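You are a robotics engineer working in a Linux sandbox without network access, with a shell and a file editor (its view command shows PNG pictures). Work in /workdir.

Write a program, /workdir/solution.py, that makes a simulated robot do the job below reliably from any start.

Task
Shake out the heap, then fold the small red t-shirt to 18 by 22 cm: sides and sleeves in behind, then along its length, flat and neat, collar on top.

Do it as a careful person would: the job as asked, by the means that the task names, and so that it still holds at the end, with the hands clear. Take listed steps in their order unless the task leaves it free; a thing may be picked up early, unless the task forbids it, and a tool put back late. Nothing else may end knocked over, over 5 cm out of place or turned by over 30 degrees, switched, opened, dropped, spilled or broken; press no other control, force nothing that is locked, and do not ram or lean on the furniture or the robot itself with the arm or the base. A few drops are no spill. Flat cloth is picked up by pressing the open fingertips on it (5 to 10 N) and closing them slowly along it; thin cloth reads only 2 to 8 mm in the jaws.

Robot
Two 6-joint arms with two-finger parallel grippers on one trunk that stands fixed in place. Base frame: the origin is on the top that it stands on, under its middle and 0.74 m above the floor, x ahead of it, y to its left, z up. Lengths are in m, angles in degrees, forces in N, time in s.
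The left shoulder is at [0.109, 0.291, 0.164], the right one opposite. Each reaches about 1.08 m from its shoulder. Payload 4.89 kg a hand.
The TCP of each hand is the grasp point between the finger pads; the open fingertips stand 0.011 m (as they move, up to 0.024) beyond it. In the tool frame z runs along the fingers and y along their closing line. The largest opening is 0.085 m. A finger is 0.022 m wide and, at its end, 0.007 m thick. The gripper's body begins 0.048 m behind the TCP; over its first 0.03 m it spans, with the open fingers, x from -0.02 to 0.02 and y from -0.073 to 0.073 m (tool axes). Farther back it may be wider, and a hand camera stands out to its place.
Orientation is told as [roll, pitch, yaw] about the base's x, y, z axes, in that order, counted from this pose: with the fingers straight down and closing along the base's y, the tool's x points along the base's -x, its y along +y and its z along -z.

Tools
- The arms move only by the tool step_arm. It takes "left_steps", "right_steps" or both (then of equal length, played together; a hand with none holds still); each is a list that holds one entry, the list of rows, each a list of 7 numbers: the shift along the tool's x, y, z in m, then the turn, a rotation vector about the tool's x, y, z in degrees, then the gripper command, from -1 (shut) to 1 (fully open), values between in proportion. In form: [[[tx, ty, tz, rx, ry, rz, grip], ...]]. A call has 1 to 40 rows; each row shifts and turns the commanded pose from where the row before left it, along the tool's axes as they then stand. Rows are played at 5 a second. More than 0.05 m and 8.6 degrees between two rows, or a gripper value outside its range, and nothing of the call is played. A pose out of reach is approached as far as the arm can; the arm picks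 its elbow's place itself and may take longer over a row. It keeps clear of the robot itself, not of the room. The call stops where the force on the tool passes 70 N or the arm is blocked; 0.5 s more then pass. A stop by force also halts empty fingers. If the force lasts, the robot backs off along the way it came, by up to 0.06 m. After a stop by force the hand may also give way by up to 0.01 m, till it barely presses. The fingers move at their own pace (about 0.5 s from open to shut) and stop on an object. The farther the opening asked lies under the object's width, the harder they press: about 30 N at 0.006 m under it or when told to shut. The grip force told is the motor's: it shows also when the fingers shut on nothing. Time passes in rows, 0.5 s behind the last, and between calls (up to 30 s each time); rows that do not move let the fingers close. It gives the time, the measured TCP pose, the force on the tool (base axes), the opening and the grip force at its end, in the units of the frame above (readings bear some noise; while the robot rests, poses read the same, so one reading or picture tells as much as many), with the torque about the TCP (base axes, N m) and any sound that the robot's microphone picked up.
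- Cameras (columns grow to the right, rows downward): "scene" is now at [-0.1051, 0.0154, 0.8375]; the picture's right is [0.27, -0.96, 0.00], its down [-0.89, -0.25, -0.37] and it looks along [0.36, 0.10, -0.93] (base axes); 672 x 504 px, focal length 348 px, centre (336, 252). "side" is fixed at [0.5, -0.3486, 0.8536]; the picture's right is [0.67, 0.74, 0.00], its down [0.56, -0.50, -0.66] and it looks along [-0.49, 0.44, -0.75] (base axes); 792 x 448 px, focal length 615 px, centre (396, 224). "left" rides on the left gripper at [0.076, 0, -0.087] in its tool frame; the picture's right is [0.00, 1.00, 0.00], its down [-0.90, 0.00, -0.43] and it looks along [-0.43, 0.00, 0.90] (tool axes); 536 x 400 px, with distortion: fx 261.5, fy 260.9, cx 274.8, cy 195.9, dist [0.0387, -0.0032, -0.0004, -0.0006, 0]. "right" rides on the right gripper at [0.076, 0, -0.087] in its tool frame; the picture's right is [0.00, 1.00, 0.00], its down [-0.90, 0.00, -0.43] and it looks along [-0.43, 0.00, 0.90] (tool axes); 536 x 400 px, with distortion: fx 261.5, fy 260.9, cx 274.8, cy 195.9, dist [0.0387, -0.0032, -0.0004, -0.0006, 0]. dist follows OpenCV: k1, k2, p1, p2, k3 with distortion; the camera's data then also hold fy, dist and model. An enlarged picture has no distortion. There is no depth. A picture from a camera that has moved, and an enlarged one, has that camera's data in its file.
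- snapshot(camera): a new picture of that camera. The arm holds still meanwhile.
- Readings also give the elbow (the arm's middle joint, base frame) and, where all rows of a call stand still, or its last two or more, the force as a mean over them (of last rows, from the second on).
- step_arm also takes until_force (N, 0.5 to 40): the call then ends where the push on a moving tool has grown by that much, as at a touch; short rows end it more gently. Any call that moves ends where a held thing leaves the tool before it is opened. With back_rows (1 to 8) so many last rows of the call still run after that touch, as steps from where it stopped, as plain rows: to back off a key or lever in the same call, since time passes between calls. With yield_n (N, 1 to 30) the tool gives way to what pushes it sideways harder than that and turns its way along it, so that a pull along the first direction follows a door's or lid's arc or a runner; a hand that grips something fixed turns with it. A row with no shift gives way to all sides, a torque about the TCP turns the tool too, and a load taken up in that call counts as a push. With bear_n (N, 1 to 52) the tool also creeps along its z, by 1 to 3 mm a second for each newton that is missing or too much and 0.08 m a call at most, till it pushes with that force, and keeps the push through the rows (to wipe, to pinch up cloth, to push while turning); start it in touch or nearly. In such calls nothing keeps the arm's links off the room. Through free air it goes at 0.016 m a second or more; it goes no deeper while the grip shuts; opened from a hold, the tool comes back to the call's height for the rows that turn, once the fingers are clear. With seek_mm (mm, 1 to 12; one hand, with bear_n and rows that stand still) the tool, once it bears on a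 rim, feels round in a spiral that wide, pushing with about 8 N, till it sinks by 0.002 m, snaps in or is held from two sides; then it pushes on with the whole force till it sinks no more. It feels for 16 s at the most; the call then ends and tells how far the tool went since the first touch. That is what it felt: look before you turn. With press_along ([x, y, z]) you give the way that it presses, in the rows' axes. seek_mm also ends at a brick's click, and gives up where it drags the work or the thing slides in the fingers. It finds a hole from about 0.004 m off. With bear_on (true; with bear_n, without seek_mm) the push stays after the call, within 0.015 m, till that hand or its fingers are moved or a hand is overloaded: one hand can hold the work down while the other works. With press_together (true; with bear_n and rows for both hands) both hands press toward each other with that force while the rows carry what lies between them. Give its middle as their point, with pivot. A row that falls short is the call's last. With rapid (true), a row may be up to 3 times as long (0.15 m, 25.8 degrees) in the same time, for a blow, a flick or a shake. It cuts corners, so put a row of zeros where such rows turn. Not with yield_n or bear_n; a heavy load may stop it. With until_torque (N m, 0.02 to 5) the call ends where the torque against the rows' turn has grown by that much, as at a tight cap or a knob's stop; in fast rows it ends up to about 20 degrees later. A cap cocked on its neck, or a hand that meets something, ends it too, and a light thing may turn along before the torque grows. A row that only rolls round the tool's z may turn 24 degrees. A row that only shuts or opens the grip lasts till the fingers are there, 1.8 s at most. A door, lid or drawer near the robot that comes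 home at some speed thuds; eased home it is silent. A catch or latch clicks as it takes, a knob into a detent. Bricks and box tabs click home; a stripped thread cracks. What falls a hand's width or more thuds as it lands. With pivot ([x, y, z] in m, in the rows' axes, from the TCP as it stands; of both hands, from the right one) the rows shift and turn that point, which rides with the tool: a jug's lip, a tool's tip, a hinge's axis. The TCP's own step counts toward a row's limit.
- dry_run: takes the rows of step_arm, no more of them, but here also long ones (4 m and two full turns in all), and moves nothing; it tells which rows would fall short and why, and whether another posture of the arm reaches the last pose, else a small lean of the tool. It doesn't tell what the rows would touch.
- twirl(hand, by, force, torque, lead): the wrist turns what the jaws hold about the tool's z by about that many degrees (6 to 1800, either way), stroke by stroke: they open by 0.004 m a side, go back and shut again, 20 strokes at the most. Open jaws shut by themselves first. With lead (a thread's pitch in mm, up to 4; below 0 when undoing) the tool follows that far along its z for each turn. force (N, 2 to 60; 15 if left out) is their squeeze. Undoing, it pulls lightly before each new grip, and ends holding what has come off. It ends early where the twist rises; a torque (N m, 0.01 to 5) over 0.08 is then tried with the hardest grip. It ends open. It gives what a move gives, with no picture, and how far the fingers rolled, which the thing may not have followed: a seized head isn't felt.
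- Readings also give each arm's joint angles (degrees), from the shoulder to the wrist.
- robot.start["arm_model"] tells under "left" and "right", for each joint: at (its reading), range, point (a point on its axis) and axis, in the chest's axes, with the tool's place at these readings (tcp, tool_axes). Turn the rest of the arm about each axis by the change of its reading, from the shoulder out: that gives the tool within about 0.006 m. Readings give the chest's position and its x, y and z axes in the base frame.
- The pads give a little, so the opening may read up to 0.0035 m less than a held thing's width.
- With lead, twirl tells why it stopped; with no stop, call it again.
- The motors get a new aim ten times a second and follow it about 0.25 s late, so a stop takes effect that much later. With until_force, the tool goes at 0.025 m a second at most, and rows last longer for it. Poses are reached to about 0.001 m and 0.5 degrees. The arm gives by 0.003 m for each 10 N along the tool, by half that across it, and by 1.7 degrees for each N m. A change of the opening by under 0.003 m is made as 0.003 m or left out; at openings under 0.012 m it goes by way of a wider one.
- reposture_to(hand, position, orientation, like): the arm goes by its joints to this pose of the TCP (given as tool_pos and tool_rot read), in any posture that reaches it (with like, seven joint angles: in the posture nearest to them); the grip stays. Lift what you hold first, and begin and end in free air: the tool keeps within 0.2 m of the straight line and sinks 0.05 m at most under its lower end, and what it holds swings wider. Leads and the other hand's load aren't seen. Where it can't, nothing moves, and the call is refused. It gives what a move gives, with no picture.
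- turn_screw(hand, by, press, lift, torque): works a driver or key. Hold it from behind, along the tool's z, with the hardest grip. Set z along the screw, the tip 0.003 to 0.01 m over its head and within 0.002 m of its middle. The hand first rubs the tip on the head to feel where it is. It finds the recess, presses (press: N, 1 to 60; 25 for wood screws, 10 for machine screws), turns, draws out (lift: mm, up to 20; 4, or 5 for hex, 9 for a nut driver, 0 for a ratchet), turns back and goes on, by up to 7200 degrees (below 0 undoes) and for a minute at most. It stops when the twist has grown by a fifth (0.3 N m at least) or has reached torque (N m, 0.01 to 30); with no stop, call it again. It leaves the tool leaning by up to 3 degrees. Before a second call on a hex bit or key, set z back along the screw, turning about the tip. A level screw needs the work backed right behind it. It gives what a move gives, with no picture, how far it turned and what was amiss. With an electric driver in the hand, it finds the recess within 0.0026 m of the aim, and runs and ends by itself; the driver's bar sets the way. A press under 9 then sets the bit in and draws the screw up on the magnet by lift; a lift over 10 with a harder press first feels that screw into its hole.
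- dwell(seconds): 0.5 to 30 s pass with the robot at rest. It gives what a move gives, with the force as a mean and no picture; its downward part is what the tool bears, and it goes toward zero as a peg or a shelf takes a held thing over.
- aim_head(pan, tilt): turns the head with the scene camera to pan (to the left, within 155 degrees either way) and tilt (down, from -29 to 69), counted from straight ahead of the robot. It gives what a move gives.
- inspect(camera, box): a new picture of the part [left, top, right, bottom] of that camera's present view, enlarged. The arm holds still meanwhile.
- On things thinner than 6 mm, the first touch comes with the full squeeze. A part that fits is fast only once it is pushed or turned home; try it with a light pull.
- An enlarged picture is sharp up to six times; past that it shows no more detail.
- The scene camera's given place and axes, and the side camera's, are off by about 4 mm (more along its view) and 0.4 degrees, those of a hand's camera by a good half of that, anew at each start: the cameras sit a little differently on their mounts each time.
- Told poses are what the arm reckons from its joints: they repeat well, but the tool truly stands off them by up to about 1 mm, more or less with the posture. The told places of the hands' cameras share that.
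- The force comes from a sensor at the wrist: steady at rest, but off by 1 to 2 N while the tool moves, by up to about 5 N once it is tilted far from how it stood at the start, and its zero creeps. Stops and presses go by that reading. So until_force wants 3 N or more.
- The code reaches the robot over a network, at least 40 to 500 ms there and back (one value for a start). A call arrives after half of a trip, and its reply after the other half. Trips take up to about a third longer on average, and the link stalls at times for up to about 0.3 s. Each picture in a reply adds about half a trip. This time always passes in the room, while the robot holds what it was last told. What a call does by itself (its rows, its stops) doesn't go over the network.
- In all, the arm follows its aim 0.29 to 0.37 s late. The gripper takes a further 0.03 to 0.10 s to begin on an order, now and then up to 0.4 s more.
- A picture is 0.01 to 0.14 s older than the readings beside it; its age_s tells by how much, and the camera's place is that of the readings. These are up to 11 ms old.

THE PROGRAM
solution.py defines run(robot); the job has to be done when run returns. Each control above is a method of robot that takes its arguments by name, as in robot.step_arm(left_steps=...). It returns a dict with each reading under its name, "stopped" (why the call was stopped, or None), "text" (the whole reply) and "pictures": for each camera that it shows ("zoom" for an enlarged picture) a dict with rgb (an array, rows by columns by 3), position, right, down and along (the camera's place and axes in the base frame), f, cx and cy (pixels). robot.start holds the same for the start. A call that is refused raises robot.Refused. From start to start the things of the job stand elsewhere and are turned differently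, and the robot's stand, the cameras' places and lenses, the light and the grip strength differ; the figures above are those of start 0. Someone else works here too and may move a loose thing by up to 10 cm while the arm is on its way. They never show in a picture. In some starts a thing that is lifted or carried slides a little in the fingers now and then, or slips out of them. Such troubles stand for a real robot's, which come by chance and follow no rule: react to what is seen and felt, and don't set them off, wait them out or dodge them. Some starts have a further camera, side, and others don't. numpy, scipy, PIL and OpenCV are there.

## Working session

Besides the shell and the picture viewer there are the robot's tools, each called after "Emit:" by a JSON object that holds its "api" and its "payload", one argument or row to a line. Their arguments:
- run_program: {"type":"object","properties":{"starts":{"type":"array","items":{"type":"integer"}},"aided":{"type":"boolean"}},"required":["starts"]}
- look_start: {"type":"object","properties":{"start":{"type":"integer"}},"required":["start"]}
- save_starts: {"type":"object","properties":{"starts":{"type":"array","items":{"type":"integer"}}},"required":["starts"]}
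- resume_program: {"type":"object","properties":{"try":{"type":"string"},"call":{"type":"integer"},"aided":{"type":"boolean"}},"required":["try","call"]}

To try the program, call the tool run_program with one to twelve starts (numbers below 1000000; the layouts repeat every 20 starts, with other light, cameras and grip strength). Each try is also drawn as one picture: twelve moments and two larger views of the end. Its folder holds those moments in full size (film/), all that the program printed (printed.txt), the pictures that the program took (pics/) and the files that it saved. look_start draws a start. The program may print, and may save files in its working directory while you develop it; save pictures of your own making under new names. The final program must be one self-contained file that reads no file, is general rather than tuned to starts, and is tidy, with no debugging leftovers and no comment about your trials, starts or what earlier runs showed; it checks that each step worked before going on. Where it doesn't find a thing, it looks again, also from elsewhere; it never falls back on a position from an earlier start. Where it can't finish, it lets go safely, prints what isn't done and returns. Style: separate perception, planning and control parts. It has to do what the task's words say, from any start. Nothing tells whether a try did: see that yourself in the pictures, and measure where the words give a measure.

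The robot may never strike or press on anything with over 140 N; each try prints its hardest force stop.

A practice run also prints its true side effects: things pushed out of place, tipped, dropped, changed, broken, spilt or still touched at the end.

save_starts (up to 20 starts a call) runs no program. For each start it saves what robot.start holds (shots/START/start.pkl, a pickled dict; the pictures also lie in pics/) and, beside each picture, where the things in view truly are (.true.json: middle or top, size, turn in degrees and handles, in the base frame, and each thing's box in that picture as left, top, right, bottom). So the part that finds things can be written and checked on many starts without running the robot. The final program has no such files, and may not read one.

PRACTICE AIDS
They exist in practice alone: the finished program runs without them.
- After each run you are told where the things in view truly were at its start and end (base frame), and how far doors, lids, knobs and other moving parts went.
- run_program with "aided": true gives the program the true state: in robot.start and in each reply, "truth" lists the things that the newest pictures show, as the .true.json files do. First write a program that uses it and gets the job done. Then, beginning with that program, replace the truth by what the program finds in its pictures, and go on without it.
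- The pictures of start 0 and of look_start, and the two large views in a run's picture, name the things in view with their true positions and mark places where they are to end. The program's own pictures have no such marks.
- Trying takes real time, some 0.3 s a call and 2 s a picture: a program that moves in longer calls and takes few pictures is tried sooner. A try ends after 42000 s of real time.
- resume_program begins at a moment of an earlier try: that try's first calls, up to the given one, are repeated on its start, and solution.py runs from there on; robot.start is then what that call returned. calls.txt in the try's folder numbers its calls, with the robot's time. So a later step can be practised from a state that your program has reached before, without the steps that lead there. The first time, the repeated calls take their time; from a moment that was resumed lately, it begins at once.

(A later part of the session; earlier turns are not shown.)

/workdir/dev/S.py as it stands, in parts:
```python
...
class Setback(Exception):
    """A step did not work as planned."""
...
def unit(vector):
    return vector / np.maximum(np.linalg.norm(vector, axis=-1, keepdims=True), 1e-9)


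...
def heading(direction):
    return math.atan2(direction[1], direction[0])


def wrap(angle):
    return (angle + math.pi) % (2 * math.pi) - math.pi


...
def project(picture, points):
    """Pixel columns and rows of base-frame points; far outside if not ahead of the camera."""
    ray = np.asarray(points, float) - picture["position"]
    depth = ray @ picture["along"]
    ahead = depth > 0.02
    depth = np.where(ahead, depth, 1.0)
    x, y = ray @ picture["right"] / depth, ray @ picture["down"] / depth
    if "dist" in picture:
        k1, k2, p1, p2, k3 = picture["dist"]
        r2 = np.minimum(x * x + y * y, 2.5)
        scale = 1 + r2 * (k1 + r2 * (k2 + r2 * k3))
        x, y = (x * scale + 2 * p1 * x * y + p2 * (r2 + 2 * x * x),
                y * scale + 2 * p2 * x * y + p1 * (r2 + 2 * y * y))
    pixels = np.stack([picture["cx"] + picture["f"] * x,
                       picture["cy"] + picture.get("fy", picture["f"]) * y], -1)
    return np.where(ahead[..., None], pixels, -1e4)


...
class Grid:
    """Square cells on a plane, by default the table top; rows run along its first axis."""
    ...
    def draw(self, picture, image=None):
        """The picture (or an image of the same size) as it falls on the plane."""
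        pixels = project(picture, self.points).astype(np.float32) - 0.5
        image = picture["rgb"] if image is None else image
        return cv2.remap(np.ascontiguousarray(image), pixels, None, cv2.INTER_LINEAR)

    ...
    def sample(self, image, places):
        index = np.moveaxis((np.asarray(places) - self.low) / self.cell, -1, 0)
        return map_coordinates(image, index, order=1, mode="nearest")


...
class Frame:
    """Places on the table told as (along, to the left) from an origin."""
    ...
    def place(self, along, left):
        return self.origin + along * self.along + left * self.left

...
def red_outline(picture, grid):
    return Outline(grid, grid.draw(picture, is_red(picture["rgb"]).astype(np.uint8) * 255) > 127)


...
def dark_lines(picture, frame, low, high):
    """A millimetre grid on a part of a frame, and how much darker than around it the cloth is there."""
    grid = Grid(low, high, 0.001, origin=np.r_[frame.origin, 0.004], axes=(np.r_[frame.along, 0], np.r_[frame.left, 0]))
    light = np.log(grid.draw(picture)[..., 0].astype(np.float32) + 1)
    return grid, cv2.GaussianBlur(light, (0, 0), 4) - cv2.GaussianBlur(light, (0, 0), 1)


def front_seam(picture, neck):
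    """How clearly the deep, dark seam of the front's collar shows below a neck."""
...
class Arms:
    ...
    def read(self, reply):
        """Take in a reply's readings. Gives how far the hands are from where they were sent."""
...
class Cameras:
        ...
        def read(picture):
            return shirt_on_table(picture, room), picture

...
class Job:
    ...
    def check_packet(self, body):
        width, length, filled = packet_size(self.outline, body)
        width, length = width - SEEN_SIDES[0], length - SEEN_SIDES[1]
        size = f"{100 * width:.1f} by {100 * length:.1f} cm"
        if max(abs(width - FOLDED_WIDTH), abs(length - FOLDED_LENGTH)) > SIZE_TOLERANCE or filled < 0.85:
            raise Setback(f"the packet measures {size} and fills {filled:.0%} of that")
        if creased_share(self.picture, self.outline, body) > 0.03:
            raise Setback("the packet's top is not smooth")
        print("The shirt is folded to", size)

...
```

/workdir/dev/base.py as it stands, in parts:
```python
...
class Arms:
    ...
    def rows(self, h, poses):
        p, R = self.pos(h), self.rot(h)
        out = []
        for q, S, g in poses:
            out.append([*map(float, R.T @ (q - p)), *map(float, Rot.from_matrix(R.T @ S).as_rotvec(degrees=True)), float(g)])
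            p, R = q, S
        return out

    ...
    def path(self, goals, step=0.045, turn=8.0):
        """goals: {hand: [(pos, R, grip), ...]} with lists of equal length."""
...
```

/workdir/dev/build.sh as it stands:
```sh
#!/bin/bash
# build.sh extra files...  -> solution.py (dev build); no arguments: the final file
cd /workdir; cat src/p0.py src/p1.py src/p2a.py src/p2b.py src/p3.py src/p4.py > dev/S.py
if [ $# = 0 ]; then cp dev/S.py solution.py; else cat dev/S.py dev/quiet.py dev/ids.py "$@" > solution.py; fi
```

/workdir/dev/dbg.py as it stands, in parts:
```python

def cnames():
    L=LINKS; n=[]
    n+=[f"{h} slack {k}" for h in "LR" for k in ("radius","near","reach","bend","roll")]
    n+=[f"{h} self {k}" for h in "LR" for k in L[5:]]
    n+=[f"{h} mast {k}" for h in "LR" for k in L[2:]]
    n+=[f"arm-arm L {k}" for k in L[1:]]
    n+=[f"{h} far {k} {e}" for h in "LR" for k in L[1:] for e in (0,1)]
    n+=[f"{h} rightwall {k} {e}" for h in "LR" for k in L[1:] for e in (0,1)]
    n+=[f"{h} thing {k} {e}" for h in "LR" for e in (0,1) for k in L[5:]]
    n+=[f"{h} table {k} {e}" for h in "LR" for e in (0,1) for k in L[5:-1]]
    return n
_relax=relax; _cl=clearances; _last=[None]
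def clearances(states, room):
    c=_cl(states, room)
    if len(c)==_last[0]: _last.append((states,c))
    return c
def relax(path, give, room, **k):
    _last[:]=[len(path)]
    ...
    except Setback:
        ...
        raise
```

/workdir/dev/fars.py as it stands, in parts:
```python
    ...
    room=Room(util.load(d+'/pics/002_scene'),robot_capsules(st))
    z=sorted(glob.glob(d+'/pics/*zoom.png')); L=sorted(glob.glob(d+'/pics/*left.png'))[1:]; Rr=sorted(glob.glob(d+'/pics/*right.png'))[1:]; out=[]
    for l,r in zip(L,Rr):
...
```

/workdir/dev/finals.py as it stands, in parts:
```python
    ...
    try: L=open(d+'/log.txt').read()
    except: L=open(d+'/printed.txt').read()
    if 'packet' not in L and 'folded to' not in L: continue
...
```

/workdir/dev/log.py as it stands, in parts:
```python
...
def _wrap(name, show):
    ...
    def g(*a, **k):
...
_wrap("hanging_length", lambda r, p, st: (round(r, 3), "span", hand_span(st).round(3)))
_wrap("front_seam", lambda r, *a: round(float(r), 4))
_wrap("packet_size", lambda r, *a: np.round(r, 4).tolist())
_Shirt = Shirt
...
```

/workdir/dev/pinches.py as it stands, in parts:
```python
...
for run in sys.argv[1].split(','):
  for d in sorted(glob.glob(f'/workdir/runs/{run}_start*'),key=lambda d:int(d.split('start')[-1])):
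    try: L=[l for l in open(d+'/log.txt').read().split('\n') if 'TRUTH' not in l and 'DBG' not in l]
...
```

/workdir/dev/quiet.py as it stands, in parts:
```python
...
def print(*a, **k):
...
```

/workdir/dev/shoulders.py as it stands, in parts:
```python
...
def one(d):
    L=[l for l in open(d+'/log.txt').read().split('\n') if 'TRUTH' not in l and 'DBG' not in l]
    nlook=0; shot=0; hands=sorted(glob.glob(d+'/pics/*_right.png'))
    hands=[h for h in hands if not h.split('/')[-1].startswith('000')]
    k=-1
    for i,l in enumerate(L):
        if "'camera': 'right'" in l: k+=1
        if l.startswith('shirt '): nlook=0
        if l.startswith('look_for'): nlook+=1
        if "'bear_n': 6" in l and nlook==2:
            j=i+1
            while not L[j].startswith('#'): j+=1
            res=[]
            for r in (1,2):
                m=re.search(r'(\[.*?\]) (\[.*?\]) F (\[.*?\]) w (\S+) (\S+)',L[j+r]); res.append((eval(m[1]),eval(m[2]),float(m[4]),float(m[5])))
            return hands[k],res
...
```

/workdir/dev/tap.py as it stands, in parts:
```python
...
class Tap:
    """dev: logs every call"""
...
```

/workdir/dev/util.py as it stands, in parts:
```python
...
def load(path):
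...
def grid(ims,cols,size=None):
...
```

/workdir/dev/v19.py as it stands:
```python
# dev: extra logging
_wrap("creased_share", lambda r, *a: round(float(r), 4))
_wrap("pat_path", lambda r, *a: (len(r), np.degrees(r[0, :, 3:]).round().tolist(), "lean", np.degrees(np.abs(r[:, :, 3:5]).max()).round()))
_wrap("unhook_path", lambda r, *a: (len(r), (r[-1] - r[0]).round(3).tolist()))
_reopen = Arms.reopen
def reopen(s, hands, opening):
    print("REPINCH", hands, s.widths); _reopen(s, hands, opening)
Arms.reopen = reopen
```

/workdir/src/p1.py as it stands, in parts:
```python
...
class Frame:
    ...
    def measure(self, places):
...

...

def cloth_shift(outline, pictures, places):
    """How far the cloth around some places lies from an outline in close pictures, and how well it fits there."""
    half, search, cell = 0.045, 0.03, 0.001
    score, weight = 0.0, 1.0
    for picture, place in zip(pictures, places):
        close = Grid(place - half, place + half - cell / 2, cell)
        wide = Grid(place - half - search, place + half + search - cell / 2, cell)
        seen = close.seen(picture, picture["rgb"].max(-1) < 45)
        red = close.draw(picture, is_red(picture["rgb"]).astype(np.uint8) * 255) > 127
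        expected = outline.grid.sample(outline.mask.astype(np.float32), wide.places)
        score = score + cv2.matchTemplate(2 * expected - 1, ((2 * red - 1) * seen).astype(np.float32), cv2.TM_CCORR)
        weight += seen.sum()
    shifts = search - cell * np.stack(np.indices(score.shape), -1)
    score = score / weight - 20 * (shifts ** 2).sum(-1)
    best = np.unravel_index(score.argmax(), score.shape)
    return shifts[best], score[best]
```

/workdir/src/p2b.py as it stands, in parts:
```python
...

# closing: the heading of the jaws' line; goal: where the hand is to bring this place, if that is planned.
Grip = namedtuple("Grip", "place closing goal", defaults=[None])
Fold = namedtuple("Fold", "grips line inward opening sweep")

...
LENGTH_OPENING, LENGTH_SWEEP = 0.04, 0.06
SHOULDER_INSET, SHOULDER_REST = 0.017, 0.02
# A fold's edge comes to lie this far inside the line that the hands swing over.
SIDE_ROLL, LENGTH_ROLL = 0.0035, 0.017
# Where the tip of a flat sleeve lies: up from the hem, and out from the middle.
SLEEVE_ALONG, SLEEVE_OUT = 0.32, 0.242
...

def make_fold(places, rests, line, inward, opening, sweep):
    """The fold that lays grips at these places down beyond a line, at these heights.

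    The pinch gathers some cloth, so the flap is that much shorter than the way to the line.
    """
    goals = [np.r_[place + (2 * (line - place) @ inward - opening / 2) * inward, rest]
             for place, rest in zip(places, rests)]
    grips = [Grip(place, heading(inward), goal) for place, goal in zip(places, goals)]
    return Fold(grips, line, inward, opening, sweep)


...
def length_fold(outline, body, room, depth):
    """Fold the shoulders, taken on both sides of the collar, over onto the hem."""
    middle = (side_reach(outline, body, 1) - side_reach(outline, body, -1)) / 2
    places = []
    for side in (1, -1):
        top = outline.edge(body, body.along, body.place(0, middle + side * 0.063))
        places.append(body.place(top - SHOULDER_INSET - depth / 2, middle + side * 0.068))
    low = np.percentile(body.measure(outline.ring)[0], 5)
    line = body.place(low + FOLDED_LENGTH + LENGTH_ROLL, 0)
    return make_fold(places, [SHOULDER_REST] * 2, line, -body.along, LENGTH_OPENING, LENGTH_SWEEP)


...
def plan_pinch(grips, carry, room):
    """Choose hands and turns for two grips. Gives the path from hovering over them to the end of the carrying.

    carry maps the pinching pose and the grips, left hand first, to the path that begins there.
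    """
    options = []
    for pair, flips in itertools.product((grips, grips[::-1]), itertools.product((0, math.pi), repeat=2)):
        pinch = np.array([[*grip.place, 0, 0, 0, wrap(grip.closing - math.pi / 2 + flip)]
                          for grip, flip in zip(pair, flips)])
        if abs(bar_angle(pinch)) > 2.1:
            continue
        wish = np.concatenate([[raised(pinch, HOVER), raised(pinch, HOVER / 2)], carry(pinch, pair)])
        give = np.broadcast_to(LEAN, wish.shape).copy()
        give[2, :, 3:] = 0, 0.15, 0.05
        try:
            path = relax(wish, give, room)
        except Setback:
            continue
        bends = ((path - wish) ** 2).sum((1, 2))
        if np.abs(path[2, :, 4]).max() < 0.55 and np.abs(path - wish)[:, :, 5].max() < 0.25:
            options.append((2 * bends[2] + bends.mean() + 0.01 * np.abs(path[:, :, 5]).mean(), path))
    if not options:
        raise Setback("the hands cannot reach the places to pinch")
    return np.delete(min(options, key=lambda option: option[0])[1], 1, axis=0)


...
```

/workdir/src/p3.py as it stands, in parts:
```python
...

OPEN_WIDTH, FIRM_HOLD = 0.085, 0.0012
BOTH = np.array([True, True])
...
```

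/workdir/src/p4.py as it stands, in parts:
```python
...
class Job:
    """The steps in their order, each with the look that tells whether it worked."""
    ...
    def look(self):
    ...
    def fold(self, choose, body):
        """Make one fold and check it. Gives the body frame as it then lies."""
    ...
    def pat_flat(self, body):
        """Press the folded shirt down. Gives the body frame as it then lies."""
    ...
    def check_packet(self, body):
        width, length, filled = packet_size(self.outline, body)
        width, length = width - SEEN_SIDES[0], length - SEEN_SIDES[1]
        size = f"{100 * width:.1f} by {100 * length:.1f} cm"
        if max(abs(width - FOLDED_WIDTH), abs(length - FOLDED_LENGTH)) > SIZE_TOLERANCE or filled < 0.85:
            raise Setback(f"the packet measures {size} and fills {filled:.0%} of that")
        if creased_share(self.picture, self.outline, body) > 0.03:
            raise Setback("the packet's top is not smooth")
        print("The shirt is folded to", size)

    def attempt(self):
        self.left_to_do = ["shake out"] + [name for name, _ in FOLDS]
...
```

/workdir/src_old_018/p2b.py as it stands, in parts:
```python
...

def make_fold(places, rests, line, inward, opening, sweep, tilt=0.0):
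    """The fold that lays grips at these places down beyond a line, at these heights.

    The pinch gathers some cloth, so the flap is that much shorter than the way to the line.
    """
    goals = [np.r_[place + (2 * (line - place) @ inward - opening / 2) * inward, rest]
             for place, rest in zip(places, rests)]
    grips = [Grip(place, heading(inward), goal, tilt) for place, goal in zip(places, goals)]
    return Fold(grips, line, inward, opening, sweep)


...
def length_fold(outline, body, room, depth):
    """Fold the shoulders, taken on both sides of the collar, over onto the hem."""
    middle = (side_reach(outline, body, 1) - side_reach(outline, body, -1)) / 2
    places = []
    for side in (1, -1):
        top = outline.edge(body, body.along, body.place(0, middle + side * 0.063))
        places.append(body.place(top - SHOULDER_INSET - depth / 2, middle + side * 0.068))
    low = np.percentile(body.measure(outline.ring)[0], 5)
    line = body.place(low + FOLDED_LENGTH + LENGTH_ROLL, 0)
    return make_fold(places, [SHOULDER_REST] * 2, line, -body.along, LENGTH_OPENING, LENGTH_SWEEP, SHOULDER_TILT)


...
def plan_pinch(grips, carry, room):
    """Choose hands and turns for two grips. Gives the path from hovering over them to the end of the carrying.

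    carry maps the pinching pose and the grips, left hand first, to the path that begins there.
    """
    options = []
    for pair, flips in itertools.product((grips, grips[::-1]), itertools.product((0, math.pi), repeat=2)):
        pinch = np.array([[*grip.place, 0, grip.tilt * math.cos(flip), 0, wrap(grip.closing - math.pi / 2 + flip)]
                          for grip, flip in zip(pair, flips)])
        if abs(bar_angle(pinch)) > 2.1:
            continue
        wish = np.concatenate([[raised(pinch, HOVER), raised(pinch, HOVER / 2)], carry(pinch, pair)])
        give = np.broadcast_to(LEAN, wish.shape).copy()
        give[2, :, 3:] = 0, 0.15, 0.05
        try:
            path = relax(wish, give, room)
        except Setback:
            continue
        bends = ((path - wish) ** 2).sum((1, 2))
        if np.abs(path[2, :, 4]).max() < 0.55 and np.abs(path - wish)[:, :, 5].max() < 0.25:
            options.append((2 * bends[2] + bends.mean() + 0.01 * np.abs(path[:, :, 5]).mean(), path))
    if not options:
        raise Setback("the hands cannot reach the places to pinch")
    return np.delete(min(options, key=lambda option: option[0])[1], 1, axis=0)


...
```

View /workdir/dev/v.jpg

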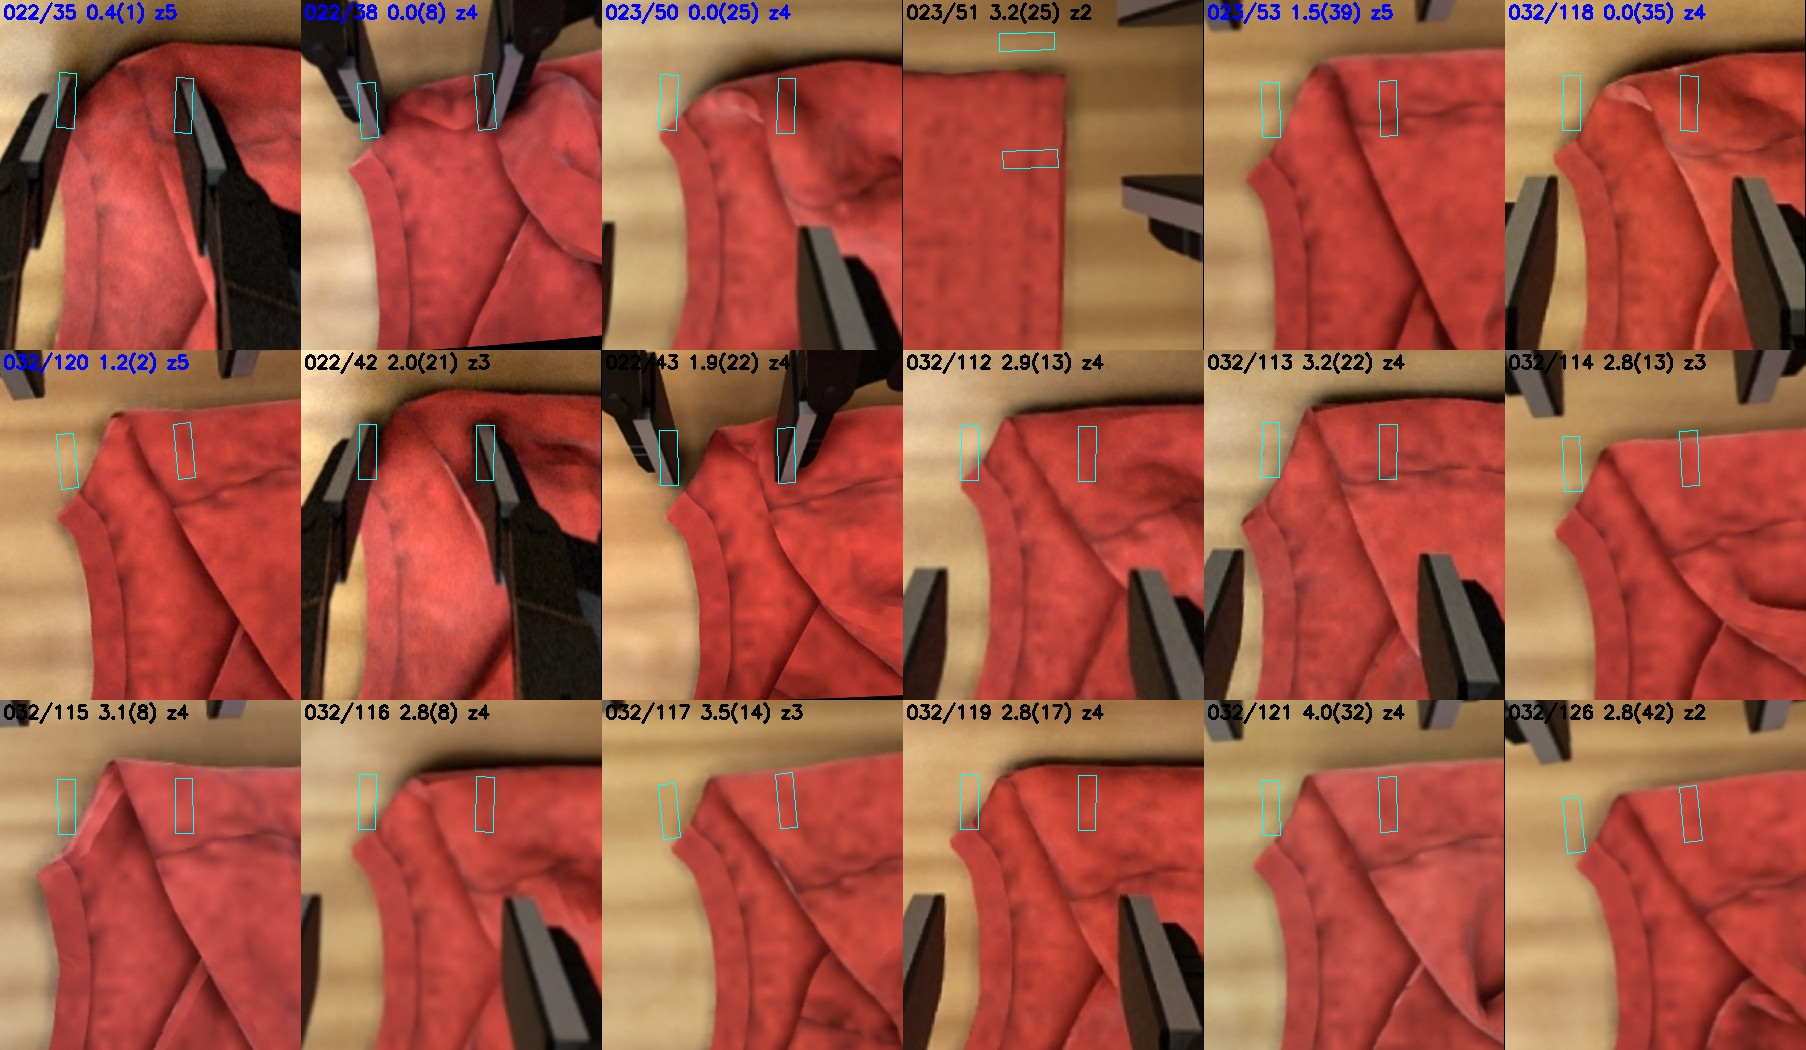

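```bash
cd /workdir && cat dev/r21.py | head -40; cat > dev/t_collar.py <<'EOF'
import sys,glob,ast,re; sys.path.insert(0,'/workdir/dev')
from S import *; import util
ims=[];rows=[]
def collar(p,o,along):
    best=[]
    for a in np.arange(-0.125,-0.06,0.005):
        for l in (-0.012,0.009,0.03):
            pass
    f=Frame(o.centre,-along)
    side=unit(o.centre-p['position'][:2])
    return max(front_seam(p,Frame(f.place(a,l),-along)) for a in np.arange(0.07,0.125,0.01) for l in (-0.012,0.0,0.012))
for run in sys.argv[1].split(','):
  for d in sorted(glob.glob(f'/workdir/runs/{run}_start*'),key=lambda d:int(d.split('start')[-1])):
    fs=sorted(glob.glob(d+'/pics/*zoom.png'),key=lambda f:int(f.split('/')[-1].split('_')[0]))
    try: L=open(d+'/log.txt').read()
    except: L=open(d+'/printed.txt').read()
    if 'folded to' not in L: continue
    p=util.load(fs[-1][:-4])
    o=red_outline(p,Grid((0,-0.5),(0.7,0.5),0.0015))
    _,sides,ang=cv2.minAreaRect(o.ring.astype(np.float32)); a=math.radians(ang)
    al=max([np.array([math.cos(a+k*math.pi/2),math.sin(a+k*math.pi/2)]) for k in range(4)],key=lambda v:v[1])
    s=collar(p,o,al)
    c=o.centre; g=Grid(c-[0.12,0.14],c+[0.1195,0.1395],0.001,origin=(0,0,0.02))
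    im=g.draw(p)[::-1,::-1,::-1].copy()
    im=np.clip(im*(200/np.percentile(im[...,2][im[...,2]>1.8*im[...,1].astype(float)],95)),0,255).astype(np.uint8)
    cv2.putText(im,d.split('/')[-1].replace('_start','/')+' %.4f'%s,(3,16),0,0.55,(255,255,255),2); rows.append((s,im))
rows.sort(key=lambda r:r[0]); print(np.round([r[0] for r in rows],4))
cv2.imwrite('/workdir/dev/v.jpg',util.grid([r[1] for r in rows[:int(sys.argv[3])]],int(sys.argv[2])),[1,92])
EOF
time python dev/t_collar.py 018,022,023,024,032 7 28
```

```text
# dev: ways to leave the length fold
def run(robot):
    r = Tap(robot); arms = Arms(r); cams = Cameras(r)
    arms.opening[:] = 0; arms.read(robot.start)
    def shots():
        cams.snapshot("left"); cams.snapshot("right")
    s0 = arms.state.copy()
    def at(ahead, up, tilt=0):
        s = s0 + np.r_[0, -ahead, up, 0, 0, 0]
        R = Rotation.from_euler("x", math.radians(tilt)) * Rotation.from_euler("xyz", s0[:, 3:])
        e = R.as_euler("xyz"); s[:, 3:] = s0[:, 3:] + wrap(e - s0[:, 3:]); return s
    V(arms, at, shots)
    s = arms.state.copy(); s[:, 2] = np.maximum(s[:, 2], 0.08)
    arms.play(join([arms.state, s], 0.025)[1:]); shots()
    park = np.column_stack([PARK, np.zeros((2, 2)), s[:, 5].clip(-1.6, 1.6)])
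    arms.play(join([arms.state, park], 0.04)[1:])
    r.inspect(camera="scene", box=[300, 220, 440, 330])Traceback (most recent call last):
  File "/workdir/dev/t_collar.py", line 18, in <module>
    p=util.load(fs[-1][:-4])
                ~~^^^^
IndexError: list index out of range

real	0m0.534s
user	0m0.558s
sys	0m0.076s
```

View /workdir/dev/v.jpg

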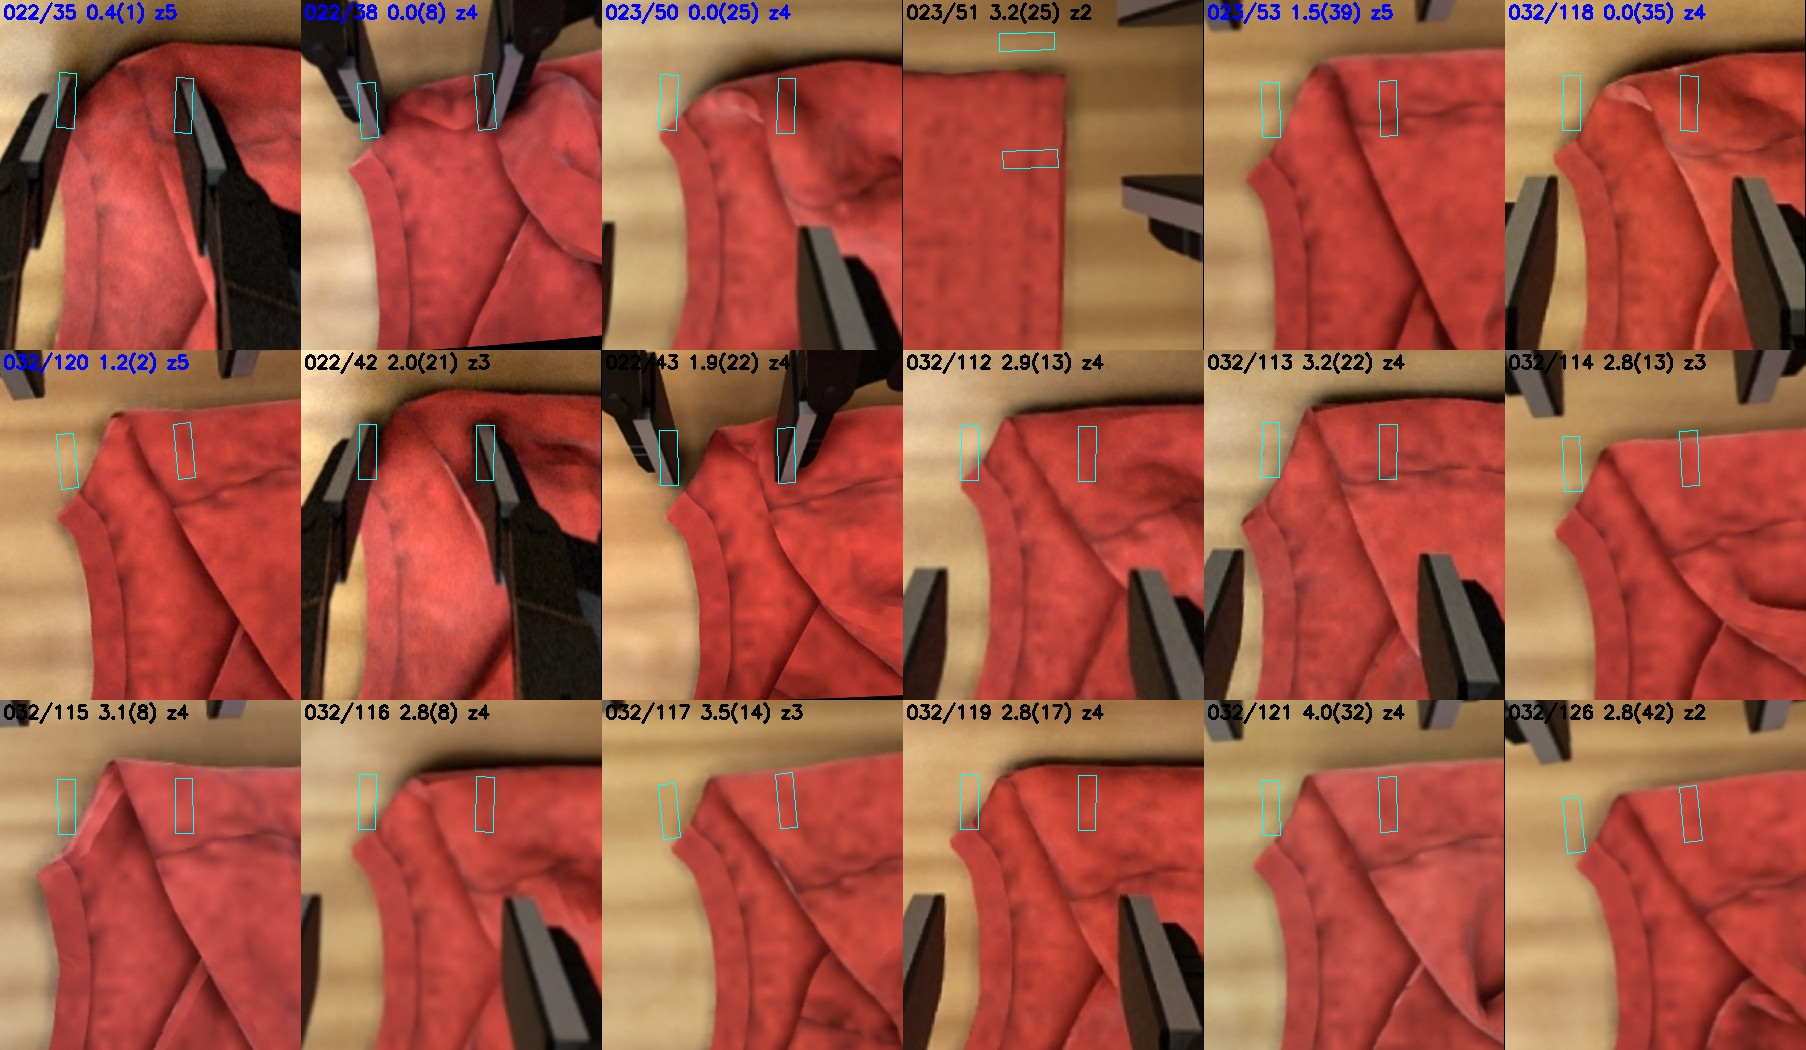

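```bash
cd /workdir && sed -i "s/if 'folded to' not in L: continue/if 'folded to' not in L or not fs: continue/" dev/t_collar.py && time python dev/t_collar.py 022,023,024,032 7 28
```

```text
[0.0102 0.022  0.0222 0.0305 0.0344 0.0348 0.0349 0.0358 0.0361 0.0362
 0.0366 0.0367 0.0372 0.0375 0.0375 0.0379 0.0379 0.038  0.0382 0.0385
 0.0389 0.0392 0.0396 0.0397 0.0401 0.0402 0.0404 0.0405 0.041  0.0411
 0.0411 0.0415 0.0419 0.0421 0.0422 0.0424 0.0426 0.0427 0.0428 0.0428
 0.0432 0.0434 0.0446 0.0447 0.0451]
real	0m11.795s
user	0m11.808s
sys	0m0.273s
```

View /workdir/dev/v.jpg

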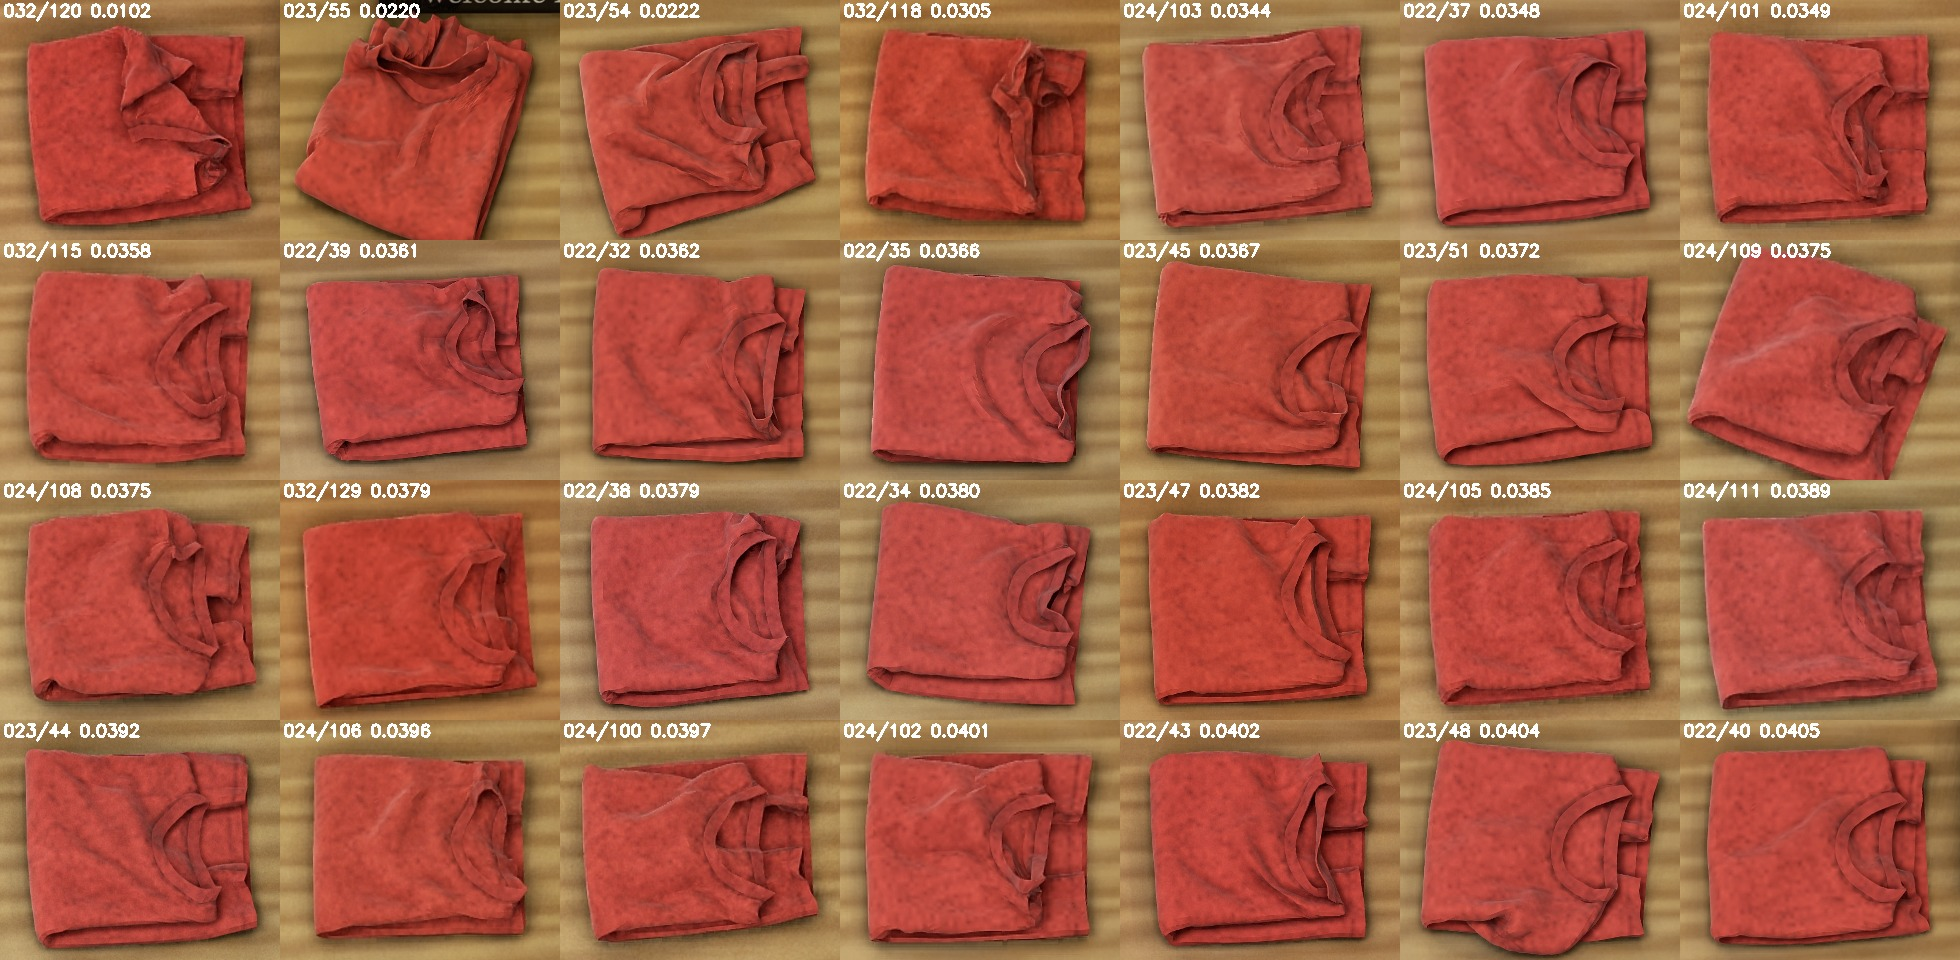

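```bash
cd /workdir && cp -r src src_old_032 && cat src/p2a.py | sed -n 1,155p | grep -n "def \|roll" ; python - <<'EOF'
import re
p='/workdir/src/p2b.py'; s=open(p).read()
s=s.replace('''# closing: the heading of the jaws' line; goal: where the hand is to bring this place, if that is planned.
Grip = namedtuple("Grip", "place closing goal", defaults=[None])
''','''# closing: the heading of the jaws' line; tilt: how steeply that line rises;
# goal: where the hand is to bring this place, if that is planned.
Grip = namedtuple("Grip", "place closing goal tilt", defaults=[None, 0.0])
''')
s=s.replace('''SHOULDER_INSET, SHOULDER_REST = 0.017, 0.02
''','''SHOULDER_INSET, SHOULDER_REST = 0.017, 0.02
# At a shoulder the inner finger stands on four layers; the outer one has to get down to the edge of two.
SHOULDER_TILT = math.radians(4)
''')
s=s.replace("def make_fold(places, rests, line, inward, opening, sweep):","def make_fold(places, rests, line, inward, opening, sweep, tilt=0.0):")
s=s.replace("Grip(place, heading(inward), goal) for","Grip(place, heading(inward), goal, tilt) for")
s=s.replace("line, -body.along, LENGTH_OPENING, LENGTH_SWEEP)","line, -body.along, LENGTH_OPENING, LENGTH_SWEEP, SHOULDER_TILT)")
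s=s.replace("[[*grip.place, 0, 0, 0, wrap(grip.closing - math.pi / 2 + flip)]","[[*grip.place, 0, grip.tilt * math.cos(flip), 0, wrap(grip.closing - math.pi / 2 + flip)]")
open(p,'w').write(s)
p='/workdir/src/p3.py'; s=open(p).read()
s=s.replace("OPEN_WIDTH, FIRM_HOLD = 0.085, 0.0012","OPEN_WIDTH, FIRM_HOLD = 0.085, 0.0017")
open(p,'w').write(s)
EOF
sed -n '/^def tool_axes/,/^$/p' src/p2a.py; sed -n '/^def relax/,$p' src/p2a.py; grep -v "TRUTH\|DBG" runs/032_start118/log.txt | grep -B1 -A3 "^#6[4-6]" | cut -c1-200; sed -n 63,66p runs/032_start120/calls.txt;  sed -n 64,67p runs/032_start118/calls.txt; cat dev/quiet.py
```

```text
21:def tool_axes(states):
27:def arm_shapes(states):
51:    roll = states[..., 5] - swing
52:    roll = roll + wrap(np.arctan2(-(y * link).sum(-1), -(x * link).sum(-1)) - roll)
66:                      0.1 * (2.85 - np.abs(roll))], -1)
70:def robot_capsules(states):
75:def capsule_gaps(first, second):
88:def clearances(states, room):
92:    def links(first, last=None, arm=slice(None)):
111:def relax(path, give, room, spare=0.004):
146:def join(waypoints, step, turn=0.12):
def tool_axes(states):
    """Rotation matrices of the tool for hand states of any leading shape."""
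    turns = Rotation.from_euler("xyz", states.reshape(-1, 6)[:, 3:]).as_matrix()
    return (turns @ TOOL_DOWN).reshape(states.shape[:-1] + (3, 3))

def relax(path, give, room, spare=0.004):
    """Bend a path smoothly, each figure by about its give (0: fixed), till the arms are clear."""
    count = len(path)
    give = np.broadcast_to(give, path.shape).reshape(count, 12)
    loose = np.flatnonzero(give.ravel() > 0)
    scale = give.max(0)
    columns = np.flatnonzero(scale > 0)
    steps = np.diff(np.eye(count), axis=0)
    smooth = np.kron(12 * steps.T @ steps, np.diag(1 / np.where(scale > 0, scale, 1) ** 2))
    spring = smooth[np.ix_(loose, loose)] + np.diag(1 / give.ravel()[loose] ** 2)
    nudges = 1e-3 * np.eye(12)[columns].reshape(-1, 1, 2, 6)
    # A tight pose that the arms are in already only has to be left.
    given = np.minimum(clearances(path[:1], room) - spare, 0) * (not give[0].any())
    wanted = spare + given * np.clip(1.2 - np.arange(count) / 5, 0, 1)[:, None]
    change = np.zeros(path.size)
    for pull_back in [0.15] * 8 + [0.0] * 14:
        bent = path + change.reshape(path.shape)
        now = clearances(bent, room)
        if (now - wanted).min() > -0.004:
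            return bent
        rows, kinds = np.nonzero(now - wanted < 0.012)
        tight, place = np.unique(rows, return_inverse=True)
        nudged = clearances((bent[tight] + nudges).reshape(-1, 2, 6), room).reshape(len(columns), len(tight), -1)
        slopes = np.zeros((len(rows), path.size))
        np.put_along_axis(slopes, 12 * rows[:, None] + columns, (nudged - now[tight])[:, place, kinds].T / 1e-3, 1)
        slopes, gaps = slopes[:, loose] / 0.001, (now - wanted)[rows, kinds] / 0.001
        step = np.zeros(len(loose))
        for _ in range(4):
            bears = gaps + slopes @ step < 0.05
            step = np.linalg.solve(slopes[bears].T @ slopes[bears] + spring,
                                   -slopes[bears].T @ gaps[bears] - pull_back * spring @ change[loose])
        change[loose] += step / max(1.0, 2 * np.abs(step / give.ravel()[loose]).max())
    raise Setback("no clear path for the arms")


def join(waypoints, step, turn=0.12):
    """A path through waypoints whose rows shift and turn no more than asked."""
    path = [waypoints[0]]
    for start, end in zip(waypoints, waypoints[1:]):
        change = end - start
        angles = Rotation.from_matrix(tool_axes(start).transpose(0, 2, 1) @ tool_axes(end)).magnitude()
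        angles = np.maximum(angles, np.abs(change[:, 5]))
        rows = max((np.linalg.norm(change[:, :3], axis=1) + FINGERTIP * angles).max() / step, angles.max() / turn, 1)
        path.extend(np.linspace(start, end, math.ceil(rows - 1e-6) + 1)[1:])
      r [0.4494, -0.3002, 0.2442] [0.0, 0.1, -89.6] F [0.1, 0.0, 0.5] w 0.0232 0.1
#64 inspect  {'camera': 'scene', 'box': [211, 203, 433, 373]} real 2 clock None 
look_for misfit 0.0048 moved [-0.002 -0.002] turn -0.6 edges [82, 83, 83, 84, 83] [81, 89, 92, 94, 92] along [-0.008 -0.003  0.424  0.431]
plan_pinch ([[0.3143, 0.2058], [0.4503, 0.1932]], [[0.0, -3.0, -0.0], [0.0, -3.0, 180.0]], 'end', [[0.314, -0.13, 0.02], [0.45, -0.117, 0.02]], [[0.314, -0.19], [0.45, -0.177]], 'lean', np.float64(12.
#65 step_arm 40 {} real 26 clock 183.0 
      l [0.3158, 0.2113, 0.147] [-0.2, -2.8, -2.7] F [0.2, 0.5, 0.1] w 0.04 0.1
      r [0.4529, 0.1806, 0.1468] [-0.2, -2.4, 172.9] F [0.0, -0.1, 0.3] w 0.04 0.0
#66 step_arm 2 {} real 5 clock 184.6 
      l [0.3129, 0.2061, 0.1148] [-0.1, -2.8, -0.3] F [0.8, 0.0, 0.4] w 0.04 0.1
      r [0.4514, 0.1935, 0.1154] [-0.3, -2.4, 179.6] F [-0.2, -0.2, 0.4] w 0.04 0.0
#67 snapshot  {'camera': 'left'} real 2 clock None 
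63 142.4 s step_arm
64 142.6 s inspect
65 147.6 s step_arm
66 147.7 s snapshot
64 172.3 s inspect
65 183.0 s step_arm
66 184.6 s step_arm
67 185.1 s snapshot

import builtins
def print(*a, **k):
    with open("log.txt", "a") as f:
        builtins.print(*a, **k, file=f)
```

```bash
cd /workdir && dev/build.sh && cat > dev/t_collar2.py <<'EOF'
import sys,glob,ast,re; sys.path.insert(0,'/workdir/dev')
from S import *; import util
def seams(picture, neck):
    grid, dark = dark_lines(picture, neck, (-0.11, -0.09), (0.0, 0.09))
    an = np.linspace(-0.8, 0.8, 50)
    arcs = [np.column_stack([-0.008 - depth * (1 - an ** 2) ** 0.75 + skew * an, middle + half * an])
            for depth, half, middle, skew in itertools.product(np.arange(0.044, 0.072, 0.002), (0.057, 0.06, 0.063, 0.066),np.arange(-0.009, 0.01, 0.003), (-0.004, 0, 0.004))]
    v=grid.sample(dark.clip(-0.05, 0.05), np.array(arcs))
    return [v.mean(1).max(), v.reshape(-1,5,10).mean(2).min(1).max(), v.reshape(-1,2,25).mean(2).min(1).max()]
R=[]
for run in sys.argv[1].split(','):
  for d in sorted(glob.glob(f'/workdir/runs/{run}_start*'),key=lambda d:int(d.split('start')[-1])):
    fs=sorted(glob.glob(d+'/pics/*zoom.png'),key=lambda f:int(f.split('/')[-1].split('_')[0]))
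    try: L=open(d+'/log.txt').read()
    except: L=open(d+'/printed.txt').read()
    if 'folded to' not in L or not fs: continue
    p=util.load(fs[-1][:-4])
    o=red_outline(p,Grid((0,-0.5),(0.7,0.5),0.0015))
    _,sides,ang=cv2.minAreaRect(o.ring.astype(np.float32)); a=math.radians(ang)
    al=max([np.array([math.cos(a+k*math.pi/2),math.sin(a+k*math.pi/2)]) for k in range(4)],key=lambda v:v[1])
    f=Frame(o.centre,-al)
    s=np.max([seams(p,Frame(f.place(a,l),-al)) for a in np.arange(0.07,0.125,0.01) for l in (-0.012,0.0,0.012)],0)
    _,dk=dark_lines(p,f,(0.03,-0.085),(0.1,0.085))
    R.append((d.split('/')[-1],*s,(dk>0.1).mean(),(dk>0.2).mean()))
for k in range(1,6):
    print(k,[(r[0].replace('_start','/'),round(float(r[k]),4)) for r in sorted(R,key=lambda r:r[k]*(1 if k<4 else -1))[:9]])
EOF
python dev/t_collar2.py 022,023,024,032
```

```text
1 [('032/120', 0.0102), ('023/55', 0.022), ('023/54', 0.0222), ('032/118', 0.0305), ('024/103', 0.0344), ('022/37', 0.0348), ('024/101', 0.0349), ('032/115', 0.0358), ('022/39', 0.0361)]
2 [('023/54', -0.0002), ('032/120', 0.0027), ('022/38', 0.0141), ('023/55', 0.0141), ('032/118', 0.0164), ('022/39', 0.0171), ('023/47', 0.0195), ('024/101', 0.0202), ('024/103', 0.0219)]
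3 [('032/120', 0.0101), ('023/54', 0.0166), ('023/55', 0.0212), ('032/118', 0.0256), ('023/45', 0.03), ('024/103', 0.0302), ('023/51', 0.0303), ('024/108', 0.0308), ('023/44', 0.0314)]
4 [('023/46', 0.1547), ('023/54', 0.1534), ('022/43', 0.1484), ('023/47', 0.1434), ('022/32', 0.1397), ('022/38', 0.1383), ('022/41', 0.1378), ('023/48', 0.1255), ('022/33', 0.1242)]
5 [('023/46', 0.0756), ('023/54', 0.0697), ('022/43', 0.0685), ('022/38', 0.0637), ('023/48', 0.0582), ('022/41', 0.0581), ('022/32', 0.0571), ('023/47', 0.0567), ('022/34', 0.0529)]
```

```bash
cd /workdir && python - <<'EOF'
p='/workdir/src/p1.py'; s=open(p).read()
s=s.replace('''def cloth_shift(outline''','''def collar_seam(picture, outline, body):
    """How clearly the front's collar shows on top of the folded shirt, at the end where the hem lies."""
    packet = Frame(outline.centre, -body.along)
    return max(front_seam(picture, Frame(packet.place(along, left), packet.along))
               for along in np.arange(0.07, 0.125, 0.01) for left in (-0.012, 0, 0.012))


def cloth_shift(outline''')
open(p,'w').write(s)
p='/workdir/src/p4.py'; s=open(p).read()
s=s.replace('''            raise Setback("the packet's top is not smooth")
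''','''            raise Setback("the packet's top is not smooth")
        if collar_seam(self.picture, self.outline, body) < 0.031:
            raise Setback("the collar does not lie flat on top")
''')
open(p,'w').write(s)
p='/workdir/dev/log.py'; s=open(p).read()
s=s.replace('''_wrap("front_seam", lambda r, *a: round(float(r), 4))\n''','''_wrap("collar_seam", lambda r, *a: round(float(r), 4))\n''')
open(p,'w').write(s)
EOF
cat > dev/r33.py <<'EOF'
# dev: resume before the length fold
def run(robot):
    job = Job(Tap(robot)); job.arms.opening[:] = job.arms.widths
    job.look(); o = job.outline
    _, sides, ang = cv2.minAreaRect(o.ring.astype(np.float32)); a = math.radians(ang)
    al = max([np.array([math.cos(a + k * math.pi / 2), math.sin(a + k * math.pi / 2)]) for k in range(4)], key=lambda v: v[1])
    f = Frame(o.centre, al); body = Frame(f.place(np.percentile(f.measure(o.ring)[0], 5), 0), al)
    try:
        body = job.fold(length_fold, body)
        job.check_packet(job.pat_flat(body))
    except Setback as s:
        print("Setback:", s)
EOF
dev/build.sh dev/tap.py dev/dbg.py dev/log.py dev/v19.py; dev/mk.sh "0 1" "4 10" | tail; dev/build.sh dev/tap.py dev/dbg.py dev/log.py dev/v19.py dev/r33.py; python -c "import solution"
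```

```text
Setback: the collar does not lie flat on top
Setback: the collar does not lie flat on top
Setback: the collar does not lie flat on top
Setback: the collar does not lie flat on top
Not done: fold along the length
Setback: the collar does not lie flat on top
Setback: the collar does not lie flat on top
Setback: the collar does not lie flat on top
Setback: the collar does not lie flat on top
Not done: fold along the length
```

Emit:
{"api": "resume_program", "payload": {
  "try": "032_start118",
  "call": 64,
  "aided": true
}}

```text
start 118: the program ran to its end; ended at 245 s after 24 calls; force stops 0; side effects: none; picture: runs/033_start118/film.png
truly, at the start (base frame, m): small red t-shirt middle [0.238, 0.07, 0.032], its own corners (two of the hem, then the upper outer ends) [[0.159, 0.066, 0.001], [0.231, 0.075, 0.001], [0.287, -0.028, 0.001], [0.183, 0.147, 0.001]], the middle of its top edge [0.322, 0.048, 0.005], 20% lying open; welcome sign middle [0.617, -0.114, 0.025], turned -90.0 degrees
truly, at the end (base frame, m): small red t-shirt middle [0.37, -0.097, 0.012], its own corners (two of the hem, then the upper outer ends) [[0.445, -0.203, 0.015], [0.345, -0.215, 0.015], [0.419, -0.087, 0.021], [0.385, -0.112, 0.005]], the middle of its top edge [0.361, -0.197, 0.016], 26% lying open; ironing basket middle [0.475, -0.403, 0.045], turned -2.0 degrees; welcome sign middle [0.617, -0.114, 0.025], turned -90.0 degrees
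```

Emit:
{"api": "resume_program", "payload": {
  "try": "032_start120",
  "call": 64,
  "aided": true
}}

```text
start 120: the program ran to its end; ended at 214 s after 29 calls; force stops 0; side effects: none; picture: runs/034_start120/film.png
truly, at the start (base frame, m): small red t-shirt middle [0.188, 0.07, 0.032], its own corners (two of the hem, then the upper outer ends) [[0.109, 0.066, 0.001], [0.181, 0.075, 0.001], [0.237, -0.028, 0.001], [0.133, 0.147, 0.001]], the middle of its top edge [0.272, 0.048, 0.005], 20% lying open; welcome sign middle [0.567, -0.114, 0.025], turned -90.0 degrees
truly, at the end (base frame, m): small red t-shirt middle [0.317, -0.095, 0.012], its own corners (two of the hem, then the upper outer ends) [[0.354, -0.194, 0.013], [0.306, -0.192, 0.016], [0.352, -0.093, 0.018], [0.372, -0.12, 0.009]], the middle of its top edge [0.329, -0.206, 0.012], 27% lying open; ironing basket middle [0.41, -0.398, 0.045], turned -1.0 degrees; welcome sign middle [0.567, -0.114, 0.025], turned -90.0 degrees
```

```bash
cd /workdir; ls runs | tail -3
```

```text
032_start129
033_start118
034_start120
```

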